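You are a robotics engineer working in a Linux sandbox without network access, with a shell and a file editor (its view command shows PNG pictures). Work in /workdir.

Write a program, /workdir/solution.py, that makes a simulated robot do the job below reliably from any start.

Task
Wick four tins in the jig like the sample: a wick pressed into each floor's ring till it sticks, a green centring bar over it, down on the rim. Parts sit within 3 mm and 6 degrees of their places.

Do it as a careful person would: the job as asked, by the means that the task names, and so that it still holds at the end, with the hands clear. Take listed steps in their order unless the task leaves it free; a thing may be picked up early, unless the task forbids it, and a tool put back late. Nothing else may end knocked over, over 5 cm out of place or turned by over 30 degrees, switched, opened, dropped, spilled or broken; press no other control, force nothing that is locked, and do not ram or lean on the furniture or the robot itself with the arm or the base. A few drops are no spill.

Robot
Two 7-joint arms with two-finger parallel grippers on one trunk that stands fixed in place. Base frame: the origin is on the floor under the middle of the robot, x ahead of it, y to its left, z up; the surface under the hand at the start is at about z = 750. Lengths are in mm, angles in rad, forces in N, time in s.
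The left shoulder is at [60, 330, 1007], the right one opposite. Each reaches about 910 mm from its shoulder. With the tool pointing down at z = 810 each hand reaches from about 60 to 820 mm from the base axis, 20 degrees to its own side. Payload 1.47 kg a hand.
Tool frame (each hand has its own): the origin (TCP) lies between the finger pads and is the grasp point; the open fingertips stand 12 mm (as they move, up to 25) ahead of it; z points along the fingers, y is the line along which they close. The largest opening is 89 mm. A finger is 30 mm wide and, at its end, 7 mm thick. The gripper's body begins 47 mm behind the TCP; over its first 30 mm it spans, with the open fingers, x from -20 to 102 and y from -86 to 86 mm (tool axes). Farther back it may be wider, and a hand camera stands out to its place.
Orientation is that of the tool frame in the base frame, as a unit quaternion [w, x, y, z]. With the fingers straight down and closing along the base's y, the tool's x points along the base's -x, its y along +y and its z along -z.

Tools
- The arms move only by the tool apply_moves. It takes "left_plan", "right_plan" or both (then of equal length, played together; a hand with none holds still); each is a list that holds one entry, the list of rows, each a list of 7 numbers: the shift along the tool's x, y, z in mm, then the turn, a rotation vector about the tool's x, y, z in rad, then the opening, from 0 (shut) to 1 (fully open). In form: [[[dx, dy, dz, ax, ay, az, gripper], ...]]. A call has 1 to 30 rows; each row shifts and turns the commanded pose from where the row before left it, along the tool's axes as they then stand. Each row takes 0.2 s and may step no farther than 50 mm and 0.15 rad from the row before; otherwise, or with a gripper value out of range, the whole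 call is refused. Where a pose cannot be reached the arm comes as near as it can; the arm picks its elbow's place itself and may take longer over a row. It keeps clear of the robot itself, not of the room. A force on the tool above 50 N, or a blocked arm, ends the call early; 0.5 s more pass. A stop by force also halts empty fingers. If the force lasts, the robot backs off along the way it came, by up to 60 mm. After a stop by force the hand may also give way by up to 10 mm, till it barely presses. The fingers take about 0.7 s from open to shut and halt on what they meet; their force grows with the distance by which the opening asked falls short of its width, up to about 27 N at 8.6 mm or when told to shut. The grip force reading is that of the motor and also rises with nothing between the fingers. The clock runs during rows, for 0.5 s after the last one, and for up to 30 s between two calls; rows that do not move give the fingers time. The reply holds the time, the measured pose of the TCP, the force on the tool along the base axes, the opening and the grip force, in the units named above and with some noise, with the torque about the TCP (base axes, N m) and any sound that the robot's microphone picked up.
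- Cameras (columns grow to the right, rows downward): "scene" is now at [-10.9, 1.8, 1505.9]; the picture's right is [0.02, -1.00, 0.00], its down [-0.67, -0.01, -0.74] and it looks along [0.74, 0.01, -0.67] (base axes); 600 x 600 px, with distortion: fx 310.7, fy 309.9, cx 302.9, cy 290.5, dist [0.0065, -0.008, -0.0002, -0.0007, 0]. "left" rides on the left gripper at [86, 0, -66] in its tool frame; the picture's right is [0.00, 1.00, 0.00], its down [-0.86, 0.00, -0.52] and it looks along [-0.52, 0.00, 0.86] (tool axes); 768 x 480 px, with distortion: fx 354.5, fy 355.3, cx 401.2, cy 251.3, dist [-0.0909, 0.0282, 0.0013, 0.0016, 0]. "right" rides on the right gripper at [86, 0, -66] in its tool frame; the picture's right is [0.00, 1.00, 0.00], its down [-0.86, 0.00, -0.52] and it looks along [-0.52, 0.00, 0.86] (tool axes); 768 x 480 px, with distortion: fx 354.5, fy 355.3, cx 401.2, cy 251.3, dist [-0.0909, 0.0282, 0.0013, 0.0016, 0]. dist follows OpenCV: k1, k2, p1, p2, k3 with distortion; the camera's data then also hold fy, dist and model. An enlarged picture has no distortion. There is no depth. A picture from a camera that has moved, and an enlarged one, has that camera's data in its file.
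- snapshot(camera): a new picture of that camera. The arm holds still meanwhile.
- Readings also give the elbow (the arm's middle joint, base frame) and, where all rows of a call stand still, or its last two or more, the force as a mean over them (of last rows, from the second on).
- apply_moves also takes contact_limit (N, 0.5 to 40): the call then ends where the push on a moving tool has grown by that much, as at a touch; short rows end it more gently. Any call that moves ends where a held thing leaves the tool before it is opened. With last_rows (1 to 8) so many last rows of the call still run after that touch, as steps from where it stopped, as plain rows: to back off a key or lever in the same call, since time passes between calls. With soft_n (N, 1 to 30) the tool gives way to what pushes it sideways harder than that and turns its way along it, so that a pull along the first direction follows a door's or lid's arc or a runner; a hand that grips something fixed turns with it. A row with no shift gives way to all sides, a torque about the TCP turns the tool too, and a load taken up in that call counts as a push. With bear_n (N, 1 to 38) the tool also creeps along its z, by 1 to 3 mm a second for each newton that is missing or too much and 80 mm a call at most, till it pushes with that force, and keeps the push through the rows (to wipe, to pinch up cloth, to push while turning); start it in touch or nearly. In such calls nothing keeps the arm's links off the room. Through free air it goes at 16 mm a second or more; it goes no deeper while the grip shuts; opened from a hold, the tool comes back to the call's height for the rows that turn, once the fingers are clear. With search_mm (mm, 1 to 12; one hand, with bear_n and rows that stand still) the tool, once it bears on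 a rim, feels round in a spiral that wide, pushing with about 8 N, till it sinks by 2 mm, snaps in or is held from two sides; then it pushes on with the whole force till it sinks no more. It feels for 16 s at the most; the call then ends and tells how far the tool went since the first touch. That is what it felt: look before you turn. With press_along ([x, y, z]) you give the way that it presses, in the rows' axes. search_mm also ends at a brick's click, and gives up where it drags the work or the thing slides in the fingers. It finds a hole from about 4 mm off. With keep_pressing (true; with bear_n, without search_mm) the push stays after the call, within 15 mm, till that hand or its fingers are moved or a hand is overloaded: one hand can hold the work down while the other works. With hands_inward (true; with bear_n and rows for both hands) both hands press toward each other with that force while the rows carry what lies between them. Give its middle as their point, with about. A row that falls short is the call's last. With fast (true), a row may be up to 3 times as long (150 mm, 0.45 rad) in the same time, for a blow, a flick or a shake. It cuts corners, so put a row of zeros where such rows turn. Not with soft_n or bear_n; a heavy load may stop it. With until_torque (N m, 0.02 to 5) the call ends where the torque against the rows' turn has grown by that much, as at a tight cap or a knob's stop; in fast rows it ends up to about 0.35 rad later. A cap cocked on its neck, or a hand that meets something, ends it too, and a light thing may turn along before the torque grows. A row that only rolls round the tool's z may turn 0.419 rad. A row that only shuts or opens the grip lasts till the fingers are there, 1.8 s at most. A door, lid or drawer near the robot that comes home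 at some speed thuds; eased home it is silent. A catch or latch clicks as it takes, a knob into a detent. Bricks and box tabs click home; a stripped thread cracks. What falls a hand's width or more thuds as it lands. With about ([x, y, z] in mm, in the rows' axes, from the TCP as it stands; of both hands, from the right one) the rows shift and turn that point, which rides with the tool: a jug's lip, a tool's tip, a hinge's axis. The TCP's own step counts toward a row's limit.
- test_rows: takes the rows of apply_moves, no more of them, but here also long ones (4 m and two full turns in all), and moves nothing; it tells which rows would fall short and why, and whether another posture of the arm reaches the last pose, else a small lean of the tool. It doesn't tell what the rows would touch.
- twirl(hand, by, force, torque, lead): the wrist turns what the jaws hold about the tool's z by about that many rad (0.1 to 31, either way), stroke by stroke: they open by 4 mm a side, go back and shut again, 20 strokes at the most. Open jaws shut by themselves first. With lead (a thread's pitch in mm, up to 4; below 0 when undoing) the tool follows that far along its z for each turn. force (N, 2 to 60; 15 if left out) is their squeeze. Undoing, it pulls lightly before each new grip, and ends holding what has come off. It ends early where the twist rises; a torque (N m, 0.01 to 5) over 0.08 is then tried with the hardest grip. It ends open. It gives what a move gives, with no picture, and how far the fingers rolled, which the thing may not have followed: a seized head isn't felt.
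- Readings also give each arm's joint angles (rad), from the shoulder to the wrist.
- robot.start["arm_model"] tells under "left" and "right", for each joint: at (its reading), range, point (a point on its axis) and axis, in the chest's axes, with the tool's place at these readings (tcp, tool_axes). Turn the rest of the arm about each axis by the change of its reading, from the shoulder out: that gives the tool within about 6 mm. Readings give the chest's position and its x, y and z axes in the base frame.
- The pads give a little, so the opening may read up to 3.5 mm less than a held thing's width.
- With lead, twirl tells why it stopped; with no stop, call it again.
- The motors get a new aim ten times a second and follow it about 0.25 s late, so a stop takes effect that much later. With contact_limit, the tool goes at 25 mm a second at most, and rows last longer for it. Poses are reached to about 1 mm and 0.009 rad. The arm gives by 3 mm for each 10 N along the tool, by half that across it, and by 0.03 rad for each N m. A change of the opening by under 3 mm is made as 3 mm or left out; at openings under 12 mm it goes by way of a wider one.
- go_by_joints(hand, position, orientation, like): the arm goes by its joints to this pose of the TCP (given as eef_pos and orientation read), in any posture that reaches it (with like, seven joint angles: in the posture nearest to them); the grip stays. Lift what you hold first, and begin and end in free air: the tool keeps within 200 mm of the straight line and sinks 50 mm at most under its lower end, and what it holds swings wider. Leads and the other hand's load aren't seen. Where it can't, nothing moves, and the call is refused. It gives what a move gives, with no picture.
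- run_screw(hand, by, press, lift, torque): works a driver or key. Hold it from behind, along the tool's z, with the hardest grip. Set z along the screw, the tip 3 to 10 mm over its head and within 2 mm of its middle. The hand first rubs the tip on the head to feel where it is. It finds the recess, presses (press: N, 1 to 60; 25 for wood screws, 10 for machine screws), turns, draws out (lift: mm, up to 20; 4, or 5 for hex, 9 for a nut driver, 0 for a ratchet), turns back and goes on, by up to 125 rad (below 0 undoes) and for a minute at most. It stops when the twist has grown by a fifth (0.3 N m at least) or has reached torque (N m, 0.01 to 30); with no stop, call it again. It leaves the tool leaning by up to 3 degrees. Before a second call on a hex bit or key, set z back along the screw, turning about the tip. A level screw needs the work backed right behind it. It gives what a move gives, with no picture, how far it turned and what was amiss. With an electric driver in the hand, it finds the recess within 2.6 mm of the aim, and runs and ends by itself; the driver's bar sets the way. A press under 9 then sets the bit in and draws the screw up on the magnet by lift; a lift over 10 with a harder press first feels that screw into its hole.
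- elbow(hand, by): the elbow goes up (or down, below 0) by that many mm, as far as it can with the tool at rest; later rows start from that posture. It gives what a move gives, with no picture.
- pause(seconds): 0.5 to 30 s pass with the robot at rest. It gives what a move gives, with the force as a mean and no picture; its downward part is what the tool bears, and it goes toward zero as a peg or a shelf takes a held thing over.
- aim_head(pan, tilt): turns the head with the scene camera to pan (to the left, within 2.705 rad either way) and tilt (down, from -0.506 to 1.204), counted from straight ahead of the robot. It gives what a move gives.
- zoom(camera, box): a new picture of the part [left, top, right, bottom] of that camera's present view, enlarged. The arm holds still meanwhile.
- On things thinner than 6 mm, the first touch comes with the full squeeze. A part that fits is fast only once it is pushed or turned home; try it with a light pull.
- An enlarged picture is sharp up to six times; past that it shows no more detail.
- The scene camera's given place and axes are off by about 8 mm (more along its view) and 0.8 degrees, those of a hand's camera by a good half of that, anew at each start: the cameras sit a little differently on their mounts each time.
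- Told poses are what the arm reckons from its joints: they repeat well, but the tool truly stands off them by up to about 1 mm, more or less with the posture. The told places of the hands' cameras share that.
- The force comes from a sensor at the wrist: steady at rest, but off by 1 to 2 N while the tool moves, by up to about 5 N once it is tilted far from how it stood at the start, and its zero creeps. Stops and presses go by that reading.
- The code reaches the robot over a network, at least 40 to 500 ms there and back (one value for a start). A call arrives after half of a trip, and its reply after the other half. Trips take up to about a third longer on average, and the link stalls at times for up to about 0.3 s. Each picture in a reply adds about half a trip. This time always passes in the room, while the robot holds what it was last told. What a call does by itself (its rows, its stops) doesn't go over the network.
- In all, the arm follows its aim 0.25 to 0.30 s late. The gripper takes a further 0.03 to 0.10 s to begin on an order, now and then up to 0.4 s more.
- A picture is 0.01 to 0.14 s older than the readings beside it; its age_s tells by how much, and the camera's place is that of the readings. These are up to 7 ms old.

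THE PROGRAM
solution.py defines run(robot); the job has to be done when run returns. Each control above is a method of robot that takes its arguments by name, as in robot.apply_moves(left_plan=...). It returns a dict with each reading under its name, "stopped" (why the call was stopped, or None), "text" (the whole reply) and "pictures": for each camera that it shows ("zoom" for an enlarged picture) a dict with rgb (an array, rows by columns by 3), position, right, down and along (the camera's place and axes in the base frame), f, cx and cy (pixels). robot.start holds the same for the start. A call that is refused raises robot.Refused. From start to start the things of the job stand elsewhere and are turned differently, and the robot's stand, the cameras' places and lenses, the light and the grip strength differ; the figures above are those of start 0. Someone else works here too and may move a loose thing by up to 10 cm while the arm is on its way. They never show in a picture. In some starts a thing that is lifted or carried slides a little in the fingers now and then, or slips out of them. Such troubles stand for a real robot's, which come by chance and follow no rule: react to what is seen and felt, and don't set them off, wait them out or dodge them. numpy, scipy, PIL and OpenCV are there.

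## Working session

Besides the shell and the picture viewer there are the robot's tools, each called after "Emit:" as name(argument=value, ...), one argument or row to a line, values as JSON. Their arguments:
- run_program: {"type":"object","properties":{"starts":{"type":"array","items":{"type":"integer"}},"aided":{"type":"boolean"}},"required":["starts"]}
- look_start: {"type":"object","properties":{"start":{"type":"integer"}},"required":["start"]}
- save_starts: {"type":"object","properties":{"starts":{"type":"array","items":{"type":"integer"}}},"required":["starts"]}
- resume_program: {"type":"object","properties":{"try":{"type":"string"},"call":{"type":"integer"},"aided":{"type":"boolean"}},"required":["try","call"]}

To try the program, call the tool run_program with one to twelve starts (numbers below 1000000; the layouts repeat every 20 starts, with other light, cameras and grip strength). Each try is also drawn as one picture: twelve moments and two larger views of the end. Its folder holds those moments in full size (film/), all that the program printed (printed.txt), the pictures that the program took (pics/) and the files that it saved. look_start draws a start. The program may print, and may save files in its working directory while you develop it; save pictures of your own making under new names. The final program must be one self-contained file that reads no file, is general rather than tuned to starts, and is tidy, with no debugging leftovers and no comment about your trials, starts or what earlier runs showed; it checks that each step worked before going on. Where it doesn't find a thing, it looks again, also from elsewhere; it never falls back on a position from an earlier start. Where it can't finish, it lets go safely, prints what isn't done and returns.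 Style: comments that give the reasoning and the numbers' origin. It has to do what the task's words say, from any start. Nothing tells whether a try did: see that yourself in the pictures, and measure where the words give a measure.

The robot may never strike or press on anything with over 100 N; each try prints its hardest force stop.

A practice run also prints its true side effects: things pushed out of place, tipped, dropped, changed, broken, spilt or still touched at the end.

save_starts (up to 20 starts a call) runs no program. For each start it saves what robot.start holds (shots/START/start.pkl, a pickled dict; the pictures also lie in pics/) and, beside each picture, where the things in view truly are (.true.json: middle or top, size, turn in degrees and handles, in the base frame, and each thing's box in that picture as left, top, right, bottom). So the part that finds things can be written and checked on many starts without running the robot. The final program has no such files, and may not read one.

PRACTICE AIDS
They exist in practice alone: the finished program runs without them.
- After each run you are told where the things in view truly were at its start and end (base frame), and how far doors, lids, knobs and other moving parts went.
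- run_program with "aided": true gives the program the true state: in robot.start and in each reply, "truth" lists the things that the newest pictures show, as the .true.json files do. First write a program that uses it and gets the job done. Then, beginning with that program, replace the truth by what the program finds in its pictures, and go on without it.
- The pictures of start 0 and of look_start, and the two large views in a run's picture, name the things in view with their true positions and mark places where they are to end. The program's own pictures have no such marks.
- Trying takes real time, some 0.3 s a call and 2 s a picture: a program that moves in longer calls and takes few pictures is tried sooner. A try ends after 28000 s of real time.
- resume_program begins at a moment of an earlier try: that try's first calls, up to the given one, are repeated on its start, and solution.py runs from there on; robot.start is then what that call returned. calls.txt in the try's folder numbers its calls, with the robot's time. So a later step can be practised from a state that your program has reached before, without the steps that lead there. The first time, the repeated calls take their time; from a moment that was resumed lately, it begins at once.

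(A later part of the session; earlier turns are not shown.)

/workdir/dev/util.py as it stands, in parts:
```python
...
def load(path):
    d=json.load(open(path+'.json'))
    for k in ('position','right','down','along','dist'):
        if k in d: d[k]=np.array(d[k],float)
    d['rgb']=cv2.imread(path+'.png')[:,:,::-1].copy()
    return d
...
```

```bash
cd /workdir; ls; ls dev runs; cat dev/lib0.py; cat dev/util.py; cat dev/sheet.py
```

```text
dev
pics
runs
shots
solution.py
start0
dev:
lib0.py
sheet.py
util.py

runs:
002_start1
003_start19
004_start19
005_start19
006_start19
007_start19
008_start19
009_start19
010_start19
011_start19
012_start19
013_start19
014_start19
015_start39
015_start59
import numpy as np, cv2, time, pickle
from scipy.spatial.transform import Rotation as Rot

def quat_to_R(q): return Rot.from_quat([q[1],q[2],q[3],q[0]]).as_matrix()
def R_to_quat(R):
    q=Rot.from_matrix(R).as_quat(); return [float(q[3]),float(q[0]),float(q[1]),float(q[2])]
DOWN=np.diag([-1.,1,-1])
def Rz(a): return Rot.from_rotvec([0,0,a]).as_matrix()
def down(yaw,pitch=0.):
    return Rz(yaw)@DOWN@Rot.from_rotvec([0,pitch,0]).as_matrix()

class Bot:
    def __init__(s,robot):
        s.r=robot; s.last=robot.start; s.grip={'left':1.,'right':1.}
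    def pose(s,h): return np.array(s.last[h+'_eef_pos'],float),quat_to_R(s.last[h+'_orientation'])
    def rows(s,p0,R0,p1,R1,g,step=45,astep=.14):
        rv=Rot.from_matrix(R0.T@R1).as_rotvec()
        n=max(1,int(np.ceil(np.linalg.norm(p1-p0)/step)),int(np.ceil(np.linalg.norm(rv)/astep)))
        out=[];R=R0
        for i in range(n):
            out.append([float(v) for v in [*(R.T@(p1-p0)/n),*(rv/n),g]])
            R=R@Rot.from_rotvec(rv/n).as_matrix()
        return out
    def go(s,h,p,R=None,g=None,step=45,extra=0,**kw):
        p0,R0=s.pose(h)
        if R is None: R=R0
        if g is not None: s.grip[h]=g
        rows=s.rows(p0,R0,np.array(p,float),R,s.grip[h],step)+[[0,0,0,0,0,0,s.grip[h]]]*extra
        for i in range(0,len(rows),30):
            s.last=s.r.apply_moves(**{h+'_plan':[rows[i:i+30]]},**kw)
        p1,R1=s.pose(h)
        print('go',h,np.round(p,1),'->',p1,'rot err',np.round(Rot.from_matrix(R1@R.T).as_rotvec(),4),'F',s.last[h+'_force'],'open',s.last[h+'_opening'],s.last[h+'_gripper_force'],'stop',s.last['stopped'],'t',s.last['t'],list(s.last.get('pictures',{})))
        return s.last
def project(pic,P):
    P=np.atleast_2d(P)-pic['position']
    x=P@pic['right']/(P@pic['along']); y=P@pic['down']/(P@pic['along'])
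    if pic.get('dist') is not None:
        k1,k2,p1,p2,k3=pic['dist']; r2=x*x+y*y; k=1+k1*r2+k2*r2**2+k3*r2**3
        x,y=x*k+2*p1*x*y+p2*(r2+2*x*x), y*k+p1*(r2+2*y*y)+2*p2*x*y
    return np.stack([pic['f']*x+pic['cx'],pic.get('fy',pic['f'])*y+pic['cy']],1)

class Bot2(Bot):
    def __init__(s,robot):
        super().__init__(robot); s.cmd={h:s.pose(h) for h in ('left','right')}
    def go(s,h,p,R=None,g=None,step=45,extra=0,**kw):
        p0,R0=s.cmd[h]
        if R is None: R=R0
        if g is not None: s.grip[h]=g
        p=np.array(p,float)
        rows=s.rows(p0,R0,p,R,s.grip[h],step)+[[0,0,0,0,0,0,s.grip[h]]]*extra
        for i in range(0,len(rows),30):
            s.last=s.r.apply_moves(**{h+'_plan':[rows[i:i+30]]},**kw)
            if s.last['stopped']: break
        p1,R1=s.pose(h)
        s.cmd[h]=(p,R)
        if s.last['stopped'] or 'bear_n' in kw:
            if 'line' in (s.last['stopped'] or ''):
                d=(p-p0)/np.linalg.norm(p-p0); s.cmd[h]=(p0+d*((p1-p0)@d),R)
            else: s.cmd[h]=(p1,R1)
        print('go',h,np.round(p,1),'->',p1,'F',s.last[h+'_force'],'open',s.last[h+'_opening'],s.last[h+'_gripper_force'],'stop',s.last['stopped'],'t',s.last['t'],[l for l in s.last['text'].split('\n') if not l.startswith(('t:','left_','right_','chest','head','left joints','right joints'))])
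        return s.last
    def by(s,h,d,**kw): return s.go(h,s.cmd[h][0]+np.array(d,float),**kw)
    def zoom(s,h,P,half):
        pic=s.r.snapshot(camera=h)['pictures'][h]
        u,v=project(pic,np.array(P,float))[0]
        u=np.clip(u,half*1.6,768-half*1.6); v=np.clip(v,half,480-half)
        return s.r.zoom(camera=h,box=[int(u-half*1.6),int(v-half),int(u+half*1.6),int(v+half)])
def truth(r,near,names=('candle tin','tabbed wick','centring bar','wicking jig','wick plate')):
    for t in r['truth']['things'] if isinstance(r['truth'],dict) else r['truth']:
        if t['name'] in names and np.hypot(t['centre'][0]-near[0],t['centre'][1]-near[1])<30: print('   ',t)
def mk(robot,b,L,P):
    def tr():
        r=robot.snapshot(camera=L)
        th=[(t['name'][-4:],t['centre'],t['tilt'],t['foot_top_z'][0]) for t in r['truth'] if t['name'] in('candle tin','tabbed wick','centring bar') and abs(t['centre'][0]-P[0])<20 and abs(t['centre'][1]-P[1])<20]
        print('    ',th); return th
    return tr
def pickwick(b,z=805,R=None,dz=8):
    L='left'; b.grip[L]=.85
    P=np.array([467.5,187.3]); W=np.array([523.3,-27.])
    b.cmd[L]=(np.array([467.5,187.5,880]),down(np.pi))
    b.go(L,[*W,900],R,g=.15)
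    b.go(L,[*W,z],extra=1)
    b.by(L,[0,0,0],g=0)
    b.go(L,[*W,z+75])
    assert b.last['left_opening']>1
    b.go(L,[*P,z+75])
    b.go(L,[*P,z+11])
    b.go(L,[*P,z+dz],step=2)
def live(b,P,names=('candle tin','tabbed wick','centring bar')):
    th=[(t['name'][-4:],t['centre'],t['yaw'],t['tilt'],t['foot_top_z'][0]) for t in b.last['truth'] if t['name'] in names and abs(t['centre'][0]-P[0])<20 and abs(t['centre'][1]-P[1])<20]
    return th
import json, numpy as np, cv2, sys
sys.path.insert(0,'/workdir/dev')
from lib0 import project
def load(path):
    d=json.load(open(path+'.json'))
    for k in ('position','right','down','along','dist'):
        if k in d: d[k]=np.array(d[k],float)
    d['rgb']=cv2.imread(path+'.png')[:,:,::-1].copy()
    return d
def ortho(pic,c,z,half,res):
    n=int(2*half*res); g=(np.arange(n)-(n-1)/2)/res
    X,Y=np.meshgrid(c[0]-g,c[1]-g,indexing='ij')
    uv=project(pic,np.stack([X.ravel(),Y.ravel(),np.full(X.size,z)],1)).astype(np.float32).reshape(n,n,2)
    return cv2.remap(pic['rgb'],uv[...,0],uv[...,1],cv2.INTER_CUBIC)
def save(name,rgb): cv2.imwrite('/workdir/pics/'+name+'.png',np.ascontiguousarray(rgb[:,:,::-1]) if rgb.ndim==3 else rgb)
def ray(pic,u,v):
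    if pic.get('dist') is not None:
        K=np.array([[pic['f'],0,pic['cx']],[0,pic['fy'],pic['cy']],[0,0,1]])
        x,y=cv2.undistortPoints(np.array([[[u,v]]],float),K,pic['dist'])[0,0]
    else: x,y=(u-pic['cx'])/pic['f'],(v-pic['cy'])/pic['f']
    d=pic['along']+x*pic['right']+y*pic['down']; return pic['position'],d/np.linalg.norm(d)
def tri(rays):
    A=sum(np.eye(3)-np.outer(d,d) for o,d in rays); b=sum((np.eye(3)-np.outer(d,d))@o for o,d in rays)
    P=np.linalg.solve(A,b); return P.round(1),[round(float(np.linalg.norm(np.cross(P-o,d))),2) for o,d in rays]
def onz(pic,u,v,z):
    o,d=ray(pic,u,v); return o+d*(z-o[2])/d[2]
import cv2,glob,numpy as np,sys
f=sys.argv[2:]; n=int(sys.argv[1]); w=min(768,1728//n); h=w*480//768
ims=[]
for x in f:
    im=cv2.resize(cv2.imread(x),(w,h),interpolation=cv2.INTER_AREA); cv2.putText(im,x.split('/')[-1][:-4],(3,14),0,.5,(0,255,255),1); ims.append(im)
ims+=[ims[0]*0]*(-len(ims)%n)
cv2.imwrite('/workdir/pics/a.png',np.vstack([np.hstack(ims[i:i+n]) for i in range(0,len(ims),n)]))
```

```bash
cd /workdir; diff <(cat dev/lib0.py) solution.py | head -120; ls shots/0 shots/0/pics; cat shots/0/pics/*scene.true.json | head -c 4000
```

```text
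91a92,124
> 
> def run(robot):
>     b=Bot2(robot); L='left'
>     T=robot.start['truth']
>     tin=min([t['centre'] for t in T if t['name']=='candle tin'],key=lambda c:c[0])
>     W=np.array(max([t['centre'] for t in T if t['name']=='tabbed wick'],key=lambda c:c[1])[:2])
>     print(tin,W,[t for t in T if 'jig' in t['name']])
>     b.go('right',[350,-400,1000],down(0))
>     b.go(L,[400,200,950],down(1.5))
>     b.go(L,[*tin[:2],900],down(np.pi))
>     b.go(L,[*tin[:2],790],extra=1)
>     b.by(L,[0,0,0],g=0)
>     b.by(L,[0,0,40])
>     P=np.array([467.5,187.5])
>     b.go(L,[*P,840]); b.go(L,[*P,815]); b.go(L,[*P,790],step=1.5,contact_limit=4)
>     b.by(L,[0,0,0],g=.85); b.go(L,[*P,880])
>     z=805
>     b.go(L,[*W,900],g=.15); b.go(L,[*W,z],extra=1); b.by(L,[0,0,0],g=0); b.go(L,[*W,z+75])
>     assert b.last['left_opening']>1
>     b.go(L,[*P,z+75]); b.go(L,[*P,z+11]); robot.snapshot(camera=L); b.go(L,[*P,z+8],step=2)
>     def tr(tag):
>         if tag.startswith('*'): b.last=robot.snapshot(camera=L)|{k:v for k,v in b.last.items() if k!='truth'}
>         print(tag,b.last['t'],b.last['left_eef_pos'],b.last['left_force'],live(b,P))
>     def sync(): b.cmd[L]=(b.pose(L)[0],b.cmd[L][1])
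>     def press(n):
>         b.by(L,[0,0,0],extra=7,bear_n=n); tr('press %g'%n); sync(); b.by(L,[0,0,4],step=2); sync()
>     press(2.5)
>     b.go(L,[*P,817],step=2); tr('up'); tr('*up')
>     for i in range(4):
>         b.last=robot.pause(seconds=3); tr('hang')
>     tr('*hang')
>     for d in (0,1,2,3,4,5,7):
>         b.go(L,[P[0]+d,P[1],815],step=1,extra=2); tr('*side %g'%d)
shots/0:
pics
start.pkl

shots/0/pics:
000_left.json
000_left.png
000_left.true.json
000_right.json
000_right.png
000_right.true.json
000_scene.json
000_scene.png
000_scene.true.json
{"time_s": 0.0, "things": [{"name": "wicking jig", "centre": [640.0, 64.0, 761.0], "size": [185.0, 185.0, 22.0], "yaw": 88.0, "tilt": 0, "foot_top_z": [750.0, 772.0], "box": [259, 299, 322, 348]}, {"name": "candle tin", "centre": [636.0, 417.0, 771.0], "size": [58.0, 58.0, 42.0], "yaw": 94.0, "tilt": 0, "foot_top_z": [750.0, 792.0], "box": [169, 308, 192, 330]}, {"name": "tabbed wick", "centre": [645.0, -91.0, 796.0], "size": [15.0, 15.0, 76.0], "yaw": -88.0, "tilt": 0, "foot_top_z": [758.0, 834.0], "box": [339, 305, 344, 323]}, {"name": "centring bar", "centre": [461.0, -145.0, 758.0], "size": [76.0, 18.0, 16.0], "yaw": 171.0, "tilt": 0, "foot_top_z": [750.0, 766.0], "box": [361, 360, 370, 386]}, {"name": "candle tin", "centre": [478.0, 111.0, 771.0], "size": [58.0, 58.0, 42.0], "yaw": 57.0, "tilt": 0, "foot_top_z": [750.0, 792.0], "box": [261, 351, 283, 377]}, {"name": "tabbed wick", "centre": [647.0, -129.0, 796.0], "size": [15.0, 15.0, 76.0], "yaw": -88.0, "tilt": 0, "foot_top_z": [758.0, 834.0], "box": [350, 305, 356, 323]}, {"name": "centring bar", "centre": [472.0, -35.0, 758.0], "size": [76.0, 18.0, 16.0], "yaw": -126.0, "tilt": 0, "foot_top_z": [750.0, 766.0], "box": [312, 359, 338, 379]}, {"name": "candle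 tin", "centre": [517.0, 328.0, 771.0], "size": [58.0, 58.0, 42.0], "yaw": 172.0, "tilt": 0, "foot_top_z": [750.0, 792.0], "box": [186, 339, 210, 363]}, {"name": "tabbed wick", "centre": [648.0, -167.0, 796.0], "size": [15.0, 15.0, 76.0], "yaw": -88.0, "tilt": 0, "foot_top_z": [758.0, 834.0], "box": [362, 305, 368, 323]}, {"name": "centring bar", "centre": [564.0, -127.0, 758.0], "size": [76.0, 18.0, 16.0], "yaw": 89.0, "tilt": 0, "foot_top_z": [750.0, 766.0], "box": [342, 338, 368, 346]}, {"name": "candle tin", "centre": [504.0, 221.0, 771.0], "size": [58.0, 58.0, 42.0], "yaw": -168.0, "tilt": 0, "foot_top_z": [750.0, 792.0], "box": [223, 342, 246, 368]}, {"name": "tabbed wick", "centre": [649.0, -205.0, 796.0], "size": [15.0, 15.0, 76.0], "yaw": -88.0, "tilt": 0, "foot_top_z": [758.0, 834.0], "box": [375, 304, 381, 323]}, {"name": "centring bar", "centre": [565.0, -260.0, 758.0], "size": [76.0, 18.0, 16.0], "yaw": 82.0, "tilt": 0, "foot_top_z": [750.0, 766.0], "box": [387, 337, 414, 348]}, {"name": "wick plate", "centre": [644.0, -148.0, 754.0], "size": [160.0, 50.0, 8.0], "yaw": -88.0, "tilt": 0, "foot_top_z": [750.0, 758.0], "box": [333, 316, 386, 330]}]}
```

View /workdir/start0/pics/000_scene.png

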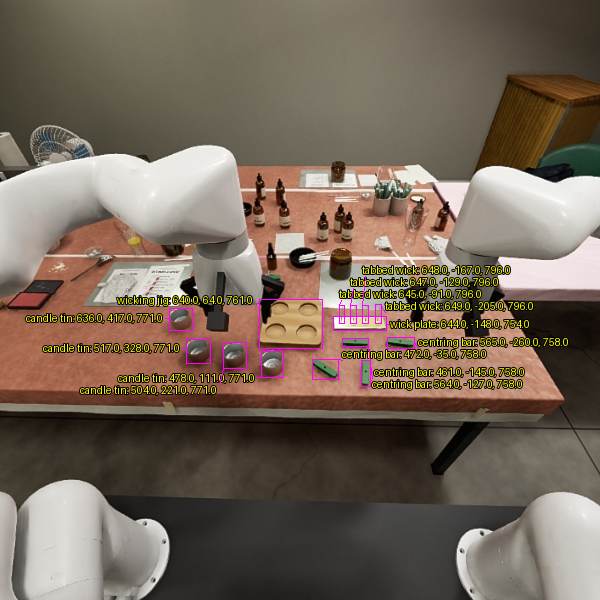

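View /workdir/runs/015_start59/film.png

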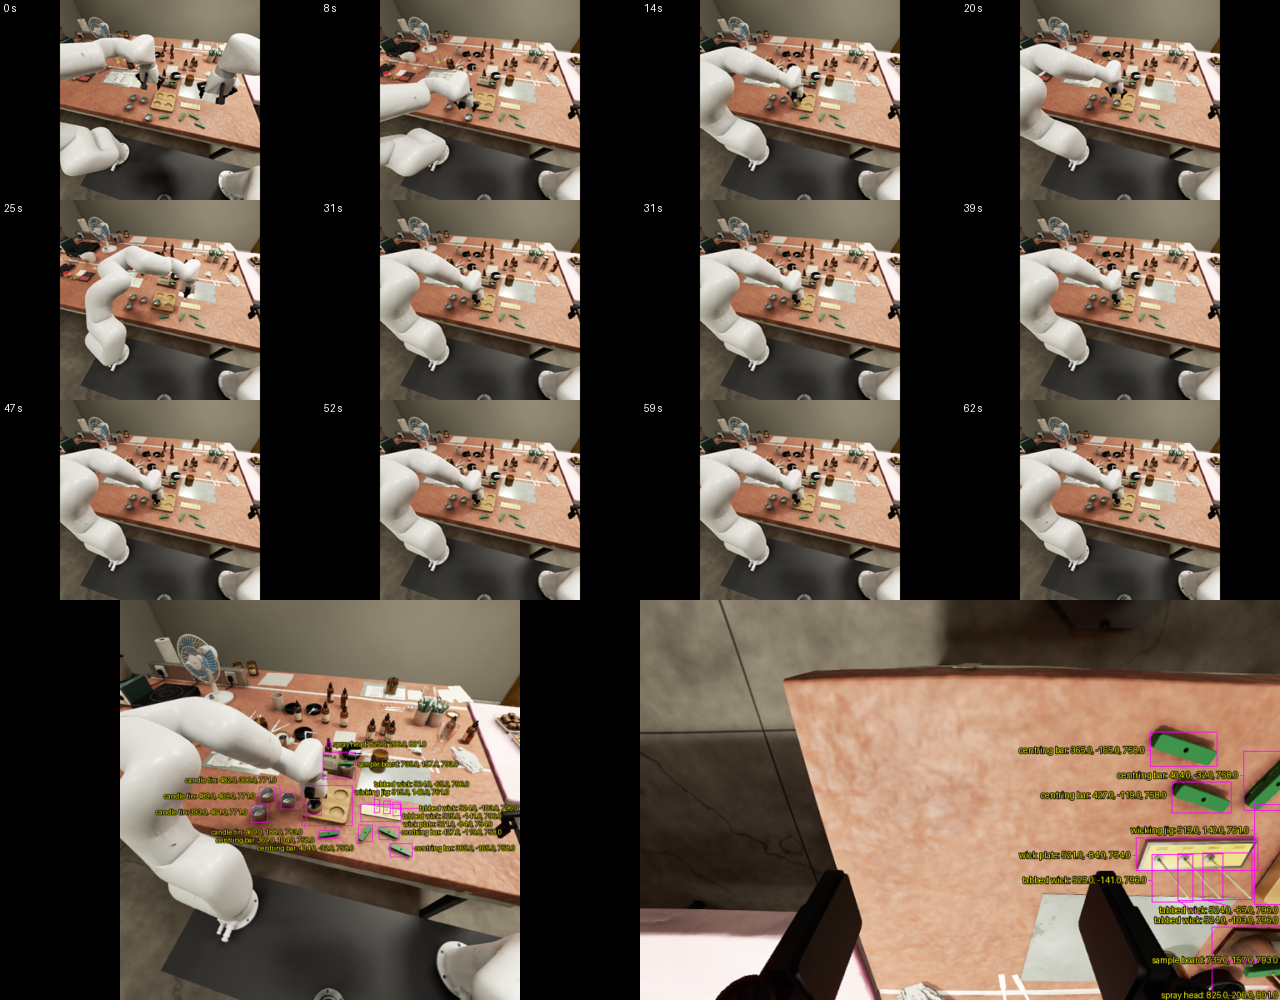

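```bash
cd /workdir; cat > dev/layouts.py <<'E'
import json,glob,numpy as np,cv2
ims=[]
for s in range(20):
    th={}
    for f in glob.glob(f'shots/{s}/pics/*.true.json'):
        for t in json.load(open(f))['things']: th[(t['name'],tuple(t['centre']))]=t
    im=np.full((330,450,3),255,np.uint8); k=.4
    def px(x,y): return (int(290-y*k),int(330-(x-150)*k))
    for t in th.values():
        c=t['centre'];sz=t['size'];a=np.radians(t['yaw']);R=np.array([[np.cos(a),-np.sin(a)],[np.sin(a),np.cos(a)]])
        col={'wicking jig':(0,100,200),'candle tin':(90,90,90),'tabbed wick':(0,0,255),'centring bar':(0,160,0),'wick plate':(0,200,200)}.get(t['name'],(200,0,200))
        if 'tin' in t['name']: cv2.circle(im,px(*c[:2]),int(29*k),col,-1)
        else:
            P=[px(*(np.array(c[:2])+R@[i*sz[0]/2,j*sz[1]/2])) for i,j in((1,1),(1,-1),(-1,-1),(-1,1))]
            cv2.polylines(im,[np.array(P)],True,col,1)
    for sy,col in((330,(255,0,0)),(-330,(255,150,0))): cv2.circle(im,px(60,sy),int(715*k),col,1)
    cv2.putText(im,str(s),(5,20),0,.7,(0,0,0),2); cv2.rectangle(im,(0,0),(449,329),(0,0,0),1)
    ims.append(im)
cv2.imwrite('pics/a.png',np.vstack([np.hstack(ims[i:i+4]) for i in range(0,20,4)]))
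E
python dev/layouts.py
```

```text
Traceback (most recent call last):
  File "/workdir/dev/layouts.py", line 10, in <module>
    c=t['centre'];sz=t['size'];a=np.radians(t['yaw']);R=np.array([[np.cos(a),-np.sin(a)],[np.sin(a),np.cos(a)]])
                     ~^^^^^^^^
KeyError: 'size'
```

```bash
cd /workdir; sed -i "s/    for t in th.values():/    for t in th.values():\n        if 'size' not in t: continue/; s/th\[(t\['name'\],tuple(t\['centre'\]))\]=t/th[(t['name'],tuple(t.get('centre',())))]=t/" dev/layouts.py; python dev/layouts.py
```

```text
(no output)
```

View /workdir/pics/a.png

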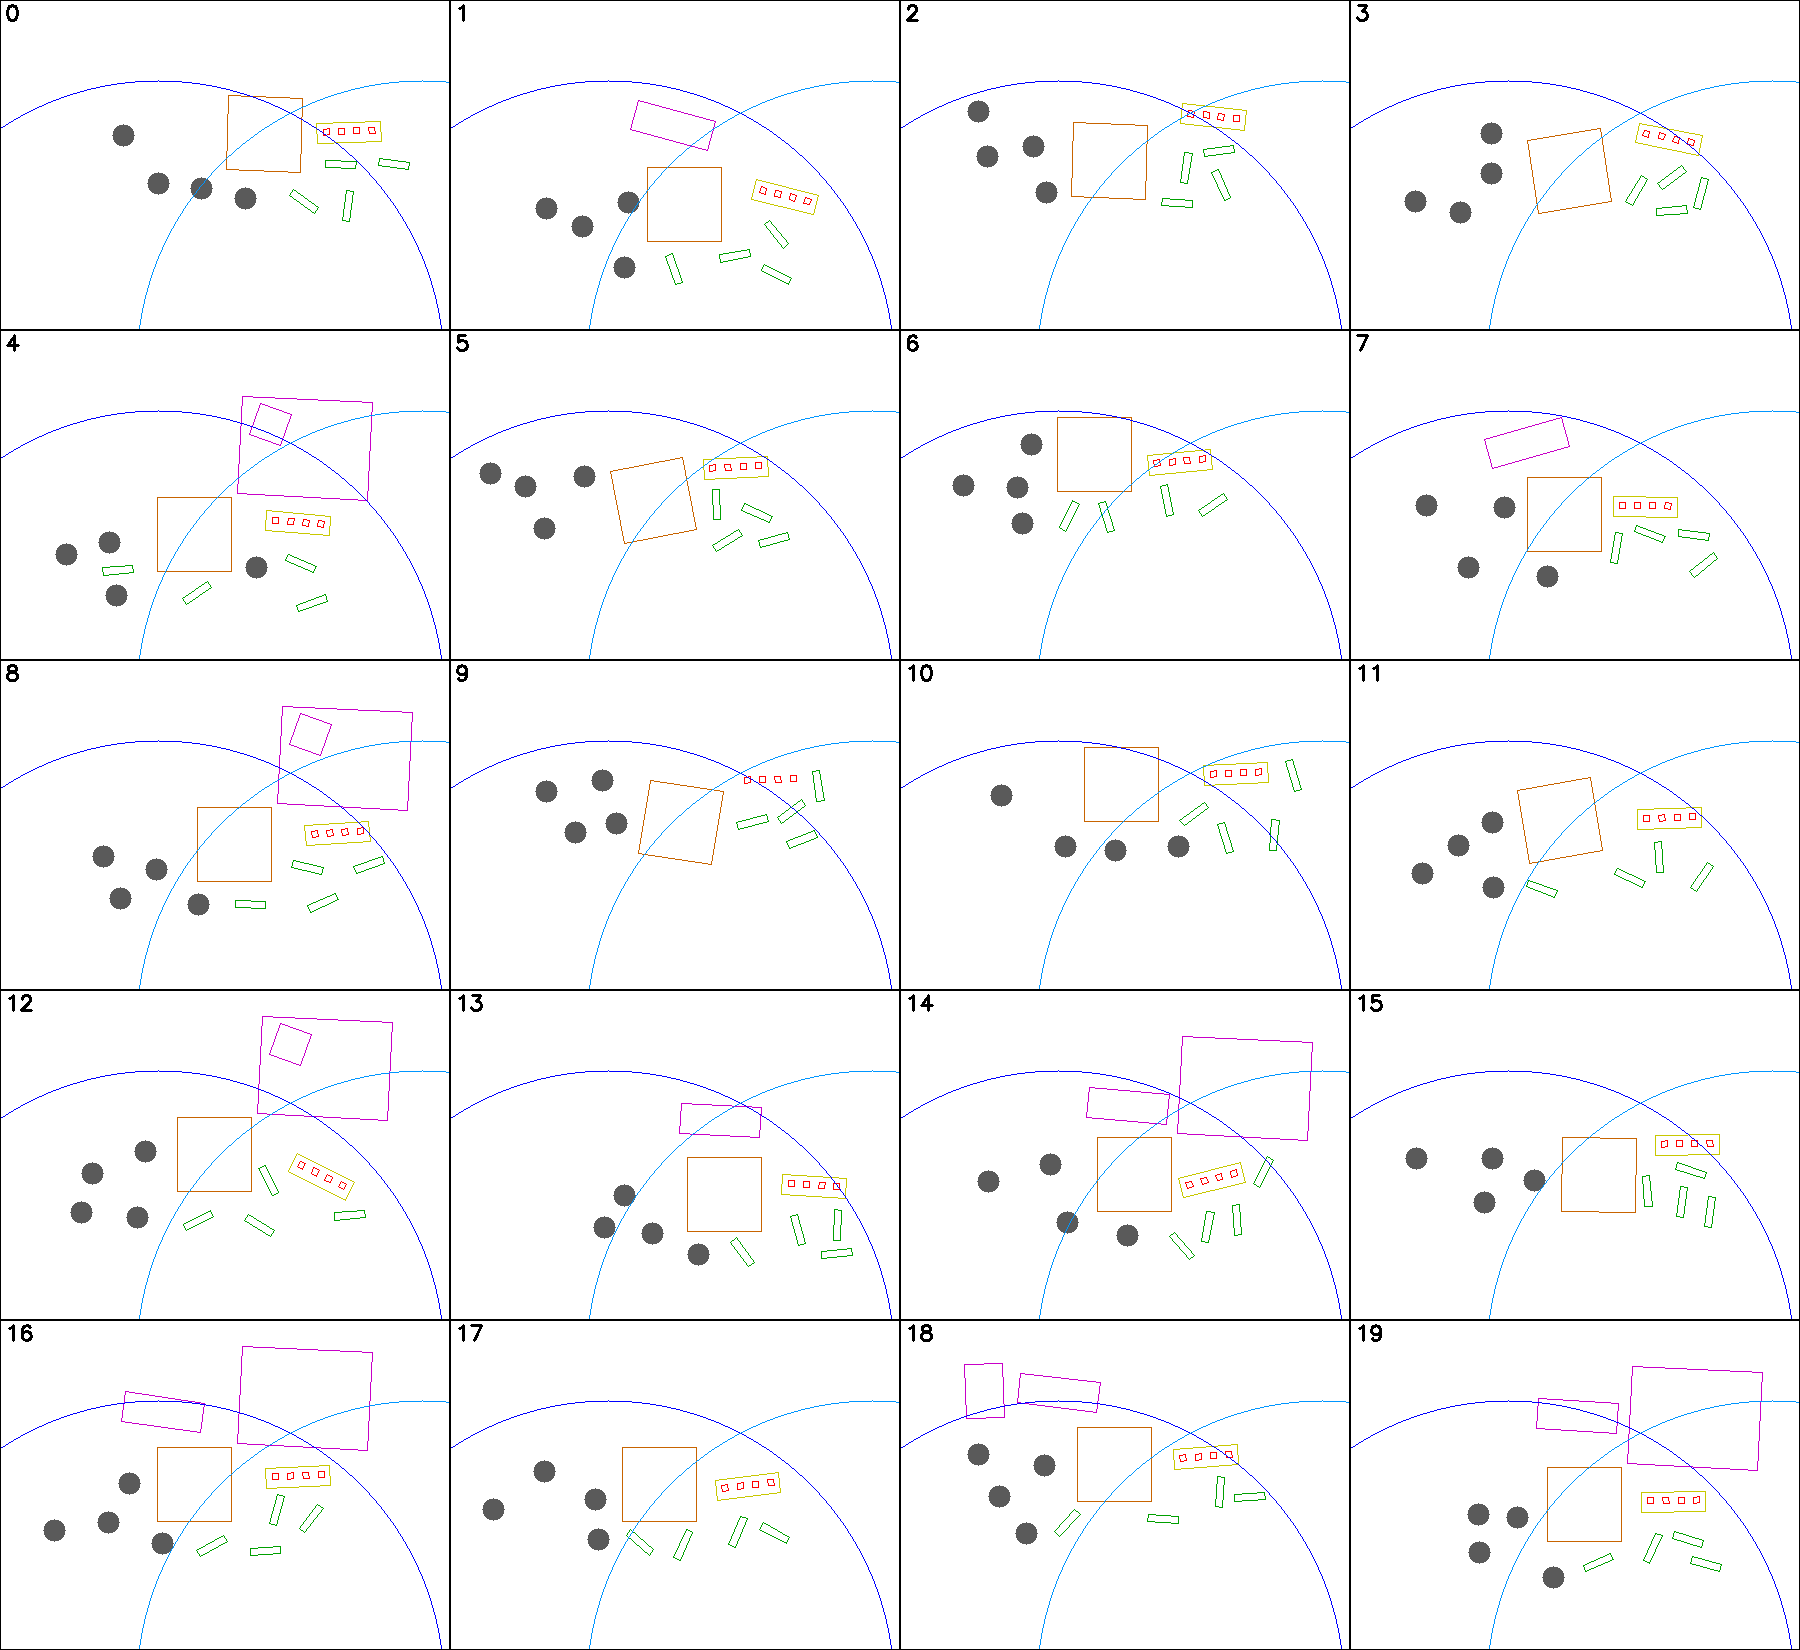

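```bash
cd /workdir; ls runs/015_start59 runs/015_start59/pics | head -30; cat runs/015_start59/calls.txt | head -8; python - <<'E'
import pickle
s=pickle.load(open('shots/0/start.pkl','rb'))
import json
for j in s['arm_model']['left']['joints'] if 'joints' in s['arm_model']['left'] else [s['arm_model']['left']]: print(j)
print({k:v for k,v in s['arm_model']['left'].items() if k!='joints'})
E
python -c "import torch" ; python -c "import sklearn"; python -c "import cv2,scipy,numpy;print(cv2.__version__,scipy.__version__,numpy.__version__)"
```

```text
runs/015_start59:
calls.txt
film
film.png
pics
printed.txt
solution.py

runs/015_start59/pics:
000_left.json
000_left.png
000_right.json
000_right.png
000_scene.json
000_scene.png
022_left.json
022_left.png
028_left.json
028_left.png
035_left.json
035_left.png
038_left.json
038_left.png
040_left.json
040_left.png
042_left.json
042_left.png
044_left.json
044_left.png
047_left.json
1 2.0 s apply_moves
2 4.9 s apply_moves
3 8.0 s apply_moves
4 9.5 s apply_moves
5 11.3 s apply_moves
6 12.2 s apply_moves
7 13.7 s apply_moves
8 14.6 s apply_moves
{'at': [1.06675, -0.42115, -0.3906, 2.04937, -0.15708, 1.48545, -2.4213], 'range': [[-3.05433, 3.05433], [-2.02458, 2.05949], [-3.05433, 3.05433], [-0.05236, 3.15905], [-3.05433, 3.05433], [-1.65806, 3.10669], [-3.05433, 3.05433]], 'point': [[60.0, 330.0, 0.0], [60.0, 330.0, 0.0], [2.2, 434.9, 267.4], [41.1, 405.7, 287.2], [310.3, 185.3, 334.5], [310.3, 185.3, 334.5], [367.5, 135.2, 237.5]], 'axis': [[0.0, 0.0, -1.0], [0.8756, 0.483, 0.0], [0.1974, -0.358, -0.9126], [0.6419, 0.7508, -0.1556], [-0.7486, 0.6576, 0.0847], [0.66, 0.7513, 0.0003], [-0.0006, 0.0001, 1.0]], 'slides': [False, False, False, False, False, False, False], 'tcp': [367.6, 135.1, 87.7], 'tool_axes': [[-1.0, 0.0005, -0.0006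], [0.0005, 1.0, -0.0001], [0.0006, -0.0001, -1.0]]}
{'at': [1.06675, -0.42115, -0.3906, 2.04937, -0.15708, 1.48545, -2.4213], 'range': [[-3.05433, 3.05433], [-2.02458, 2.05949], [-3.05433, 3.05433], [-0.05236, 3.15905], [-3.05433, 3.05433], [-1.65806, 3.10669], [-3.05433, 3.05433]], 'point': [[60.0, 330.0, 0.0], [60.0, 330.0, 0.0], [2.2, 434.9, 267.4], [41.1, 405.7, 287.2], [310.3, 185.3, 334.5], [310.3, 185.3, 334.5], [367.5, 135.2, 237.5]], 'axis': [[0.0, 0.0, -1.0], [0.8756, 0.483, 0.0], [0.1974, -0.358, -0.9126], [0.6419, 0.7508, -0.1556], [-0.7486, 0.6576, 0.0847], [0.66, 0.7513, 0.0003], [-0.0006, 0.0001, 1.0]], 'slides': [False, False, False, False, False, False, False], 'tcp': [367.6, 135.1, 87.7], 'tool_axes': [[-1.0, 0.0005, -0.0006], [0.0005, 1.0, -0.0001], [0.0006, -0.0001, -1.0]]}
4.12.0 1.16.1 2.3.5Traceback (most recent call last):
  File "<string>", line 1, in <module>
    import torch
ModuleNotFoundError: No module named 'torch'
Traceback (most recent call last):
  File "<string>", line 1, in <module>
    import sklearn
ModuleNotFoundError: No module named 'sklearn'
```

```bash
cd /workdir; python - <<'E'
import pickle,numpy as np,json,glob
for i in range(20):
    s=pickle.load(open(f'shots/{i}/start.pkl','rb'))
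    print(i,s['left_eef_pos'],s['left_orientation'],s['left_joint angles'][-1],s['right_eef_pos'],s['right_orientation'],s['right_joint angles'][-1],s['head pan, tilt'])
names={}
for f in glob.glob('shots/*/pics/*.true.json'):
    for t in json.load(open(f))['things']: names.setdefault(t['name'],[]).append(t)
for n,l in names.items(): print(n,len(l),l[0])
print(sorted({(t['yaw']) for t in names['sample board']}))
E
```

```text
0 [367.5, 135.2, 1094.7] [0.0, 0.0, 1.0, 0.0] -2.421 [392.7, -245.5, 1058.1] [0.0, 0.001, 1.0, -0.001] -2.424 [0.019, 0.738]
1 [449.1, 289.4, 1044.6] [0.0, 0.0, 1.0, 0.0] -2.662 [376.2, -109.2, 1078.6] [0.0, 0.0, 1.0, 0.0] -2.473 [0.281, 1.037]
2 [425.2, 183.5, 1062.1] [0.001, -0.001, 1.0, -0.001] -2.594 [450.7, -105.4, 1026.2] [0.0, 0.0, 1.0, 0.0] -2.618 [0.281, 0.801]
3 [409.0, 216.1, 1079.7] [-0.001, 0.0, 1.0, -0.001] -2.728 [442.4, -136.8, 1001.5] [0.0, 0.001, 1.0, 0.0] -2.574 [0.325, 0.906]
4 [363.5, 476.8, 1100.8] [0.0, 0.0, 1.0, 0.0] 2.532 [459.7, 51.6, 994.8] [0.0, 0.0, 1.0, 0.0] -2.365 [0.438, 1.011]
5 [412.9, 209.6, 1071.9] [-0.001, -0.001, 1.0, 0.0] -2.719 [370.4, -127.9, 1073.0] [0.0, 0.0, 1.0, 0.0] -2.414 [0.33, 0.913]
6 [375.6, 326.6, 1096.9] [-0.002, 0.002, 1.0, -0.002] -2.421 [454.3, -87.0, 1005.5] [0.0, 0.0, 1.0, 0.0] -2.592 [0.236, 0.857]
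7 [429.9, 171.6, 1037.9] [0.0, 0.0, 1.0, 0.0] -2.676 [360.5, -154.1, 1083.4] [0.001, 0.001, 1.0, -0.001] -2.435 [0.195, 0.846]
8 [350.7, 174.3, 1097.4] [0.0, 0.0, 1.0, 0.0] -2.421 [444.5, -128.0, 1025.0] [-0.001, 0.0, 1.0, -0.001] -2.615 [0.278, 0.997]
9 [426.8, 180.0, 1032.4] [0.0, -0.001, 1.0, 0.0] -2.684 [363.0, -146.6, 1101.6] [0.0, 0.0, 1.0, 0.0] -2.445 [0.143, 0.864]
10 [374.0, 115.5, 1076.3] [0.0, 0.001, 1.0, -0.001] -2.417 [431.3, -238.0, 1074.4] [0.0, 0.0, 1.0, 0.0] -2.356 [0.136, 0.88]
11 [405.7, 222.8, 1071.9] [0.001, 0.0, 1.0, 0.0] -2.365 [387.3, -57.2, 1060.1] [0.0, 0.0, 1.0, 0.0] -2.456 [0.29, 0.934]
12 [407.8, 345.2, 1053.9] [0.001, 0.0, 1.0, -0.001] 2.705 [478.3, -123.3, 1022.6] [0.0, 0.0, 1.0, 0.0] -2.686 [0.33, 0.935]
13 [498.6, 75.0, 1101.7] [0.001, -0.001, 1.0, 0.0] -2.578 [401.5, -352.8, 1081.2] [0.0, 0.0, 1.0, 0.0] 2.644 [0.103, 1.021]
14 [434.1, 159.7, 1054.7] [0.0, 0.0, 1.0, 0.0] -2.663 [425.5, -182.1, 1006.8] [0.0, 0.001, 1.0, 0.0] -2.429 [0.29, 0.986]
15 [358.8, 156.9, 1090.9] [0.0, 0.0, 1.0, 0.0] -2.419 [391.1, -247.0, 1087.3] [0.0, 0.0, 1.0, 0.0] -2.428 [0.227, 0.97]
16 [474.5, 303.7, 1045.8] [0.0, 0.001, 1.0, 0.001] -2.768 [450.2, -108.4, 1007.6] [0.001, 0.0, 1.0, 0.0] -2.627 [0.398, 0.871]
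17 [387.5, 252.7, 1088.8] [-0.002, -0.001, 1.0, 0.0] -2.419 [382.0, -84.6, 1068.9] [0.0, -0.001, 1.0, 0.0] -2.463 [0.307, 0.913]
18 [548.1, 353.9, 1036.2] [0.001, 0.0, 1.0, 0.0] -2.826 [383.9, -78.1, 1073.3] [0.0, 0.0, 1.0, 0.0] -2.463 [0.325, 0.925]
19 [419.1, 196.8, 1011.7] [0.0, -0.001, 1.0, 0.0] -2.702 [418.1, -199.4, 1043.2] [0.001, 0.001, 1.0, 0.0] -2.414 [0.122, 0.883]
wicking jig 60 {'name': 'wicking jig', 'centre': [547.0, 176.0, 761.0], 'size': [185.0, 185.0, 22.0], 'yaw': -171.0, 'tilt': 0, 'foot_top_z': [750.0, 772.0], 'box': [278, 256, 350, 316]}
candle tin 240 {'name': 'candle tin', 'centre': [445.0, 450.0, 771.0], 'size': [58.0, 58.0, 42.0], 'yaw': 117.0, 'tilt': 0, 'foot_top_z': [750.0, 792.0], 'box': [201, 273, 225, 297]}
tabbed wick 240 {'name': 'tabbed wick', 'centre': [641.0, -16.0, 796.0], 'size': [15.0, 15.0, 76.0], 'yaw': -101.0, 'tilt': 0, 'foot_top_z': [758.0, 834.0], 'box': [384, 260, 393, 279]}
centring bar 240 {'name': 'centring bar', 'centre': [491.0, -153.0, 758.0], 'size': [76.0, 18.0, 16.0], 'yaw': 164.0, 'tilt': 0, 'foot_top_z': [750.0, 766.0], 'box': [422, 319, 439, 345]}
wick plate 57 {'name': 'wick plate', 'centre': [627.0, -72.0, 754.0], 'size': [160.0, 50.0, 8.0], 'yaw': -101.0, 'tilt': 0, 'foot_top_z': [750.0, 758.0], 'box': [376, 270, 434, 304]}
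metal sheet 18 {'name': 'metal sheet', 'centre': [729.0, -138.0, 751.0], 'size': [325.0, 245.0, 1.0], 'yaw': -93.0, 'tilt': 0, 'foot_top_z': [750.0, 751.0], 'box': [348, 215, 444, 281]}
candle jar 9 {'name': 'candle jar', 'centre': [789.0, -51.0, 798.0], 'size': [81.0, 81.0, 94.0], 'yaw': -20.0, 'tilt': 0, 'foot_top_z': [751.0, 845.0], 'box': [367, 203, 393, 236]}
sample board 21 {'name': 'sample board', 'centre': [648.0, 49.0, 793.0], 'size': [200.0, 75.0, 87.0], 'yaw': -93.0, 'tilt': 0, 'foot_top_z': [750.0, 837.0], 'box': [280, 212, 341, 249]}
spray button 9 {'name': 'spray button', 'centre': [775.0, 106.0, 854.0], 'moves': 'slides', 'axis': [0.0, 0.0, -1.0], 'now': -0.0, 'shut_open': [0.0, 4.0], 'box': [296, 183, 300, 190]}
record card 3 {'name': 'record card', 'centre': [798.0, 514.0, 751.0], 'size': [95.0, 135.0, 0.0], 'yaw': -88.0, 'tilt': 1, 'foot_top_z': [750.0, 751.0], 'box': [229, 196, 266, 223]}
[-105.0, -98.0, -97.0, -95.0, -94.0, -93.0, -74.0]
```

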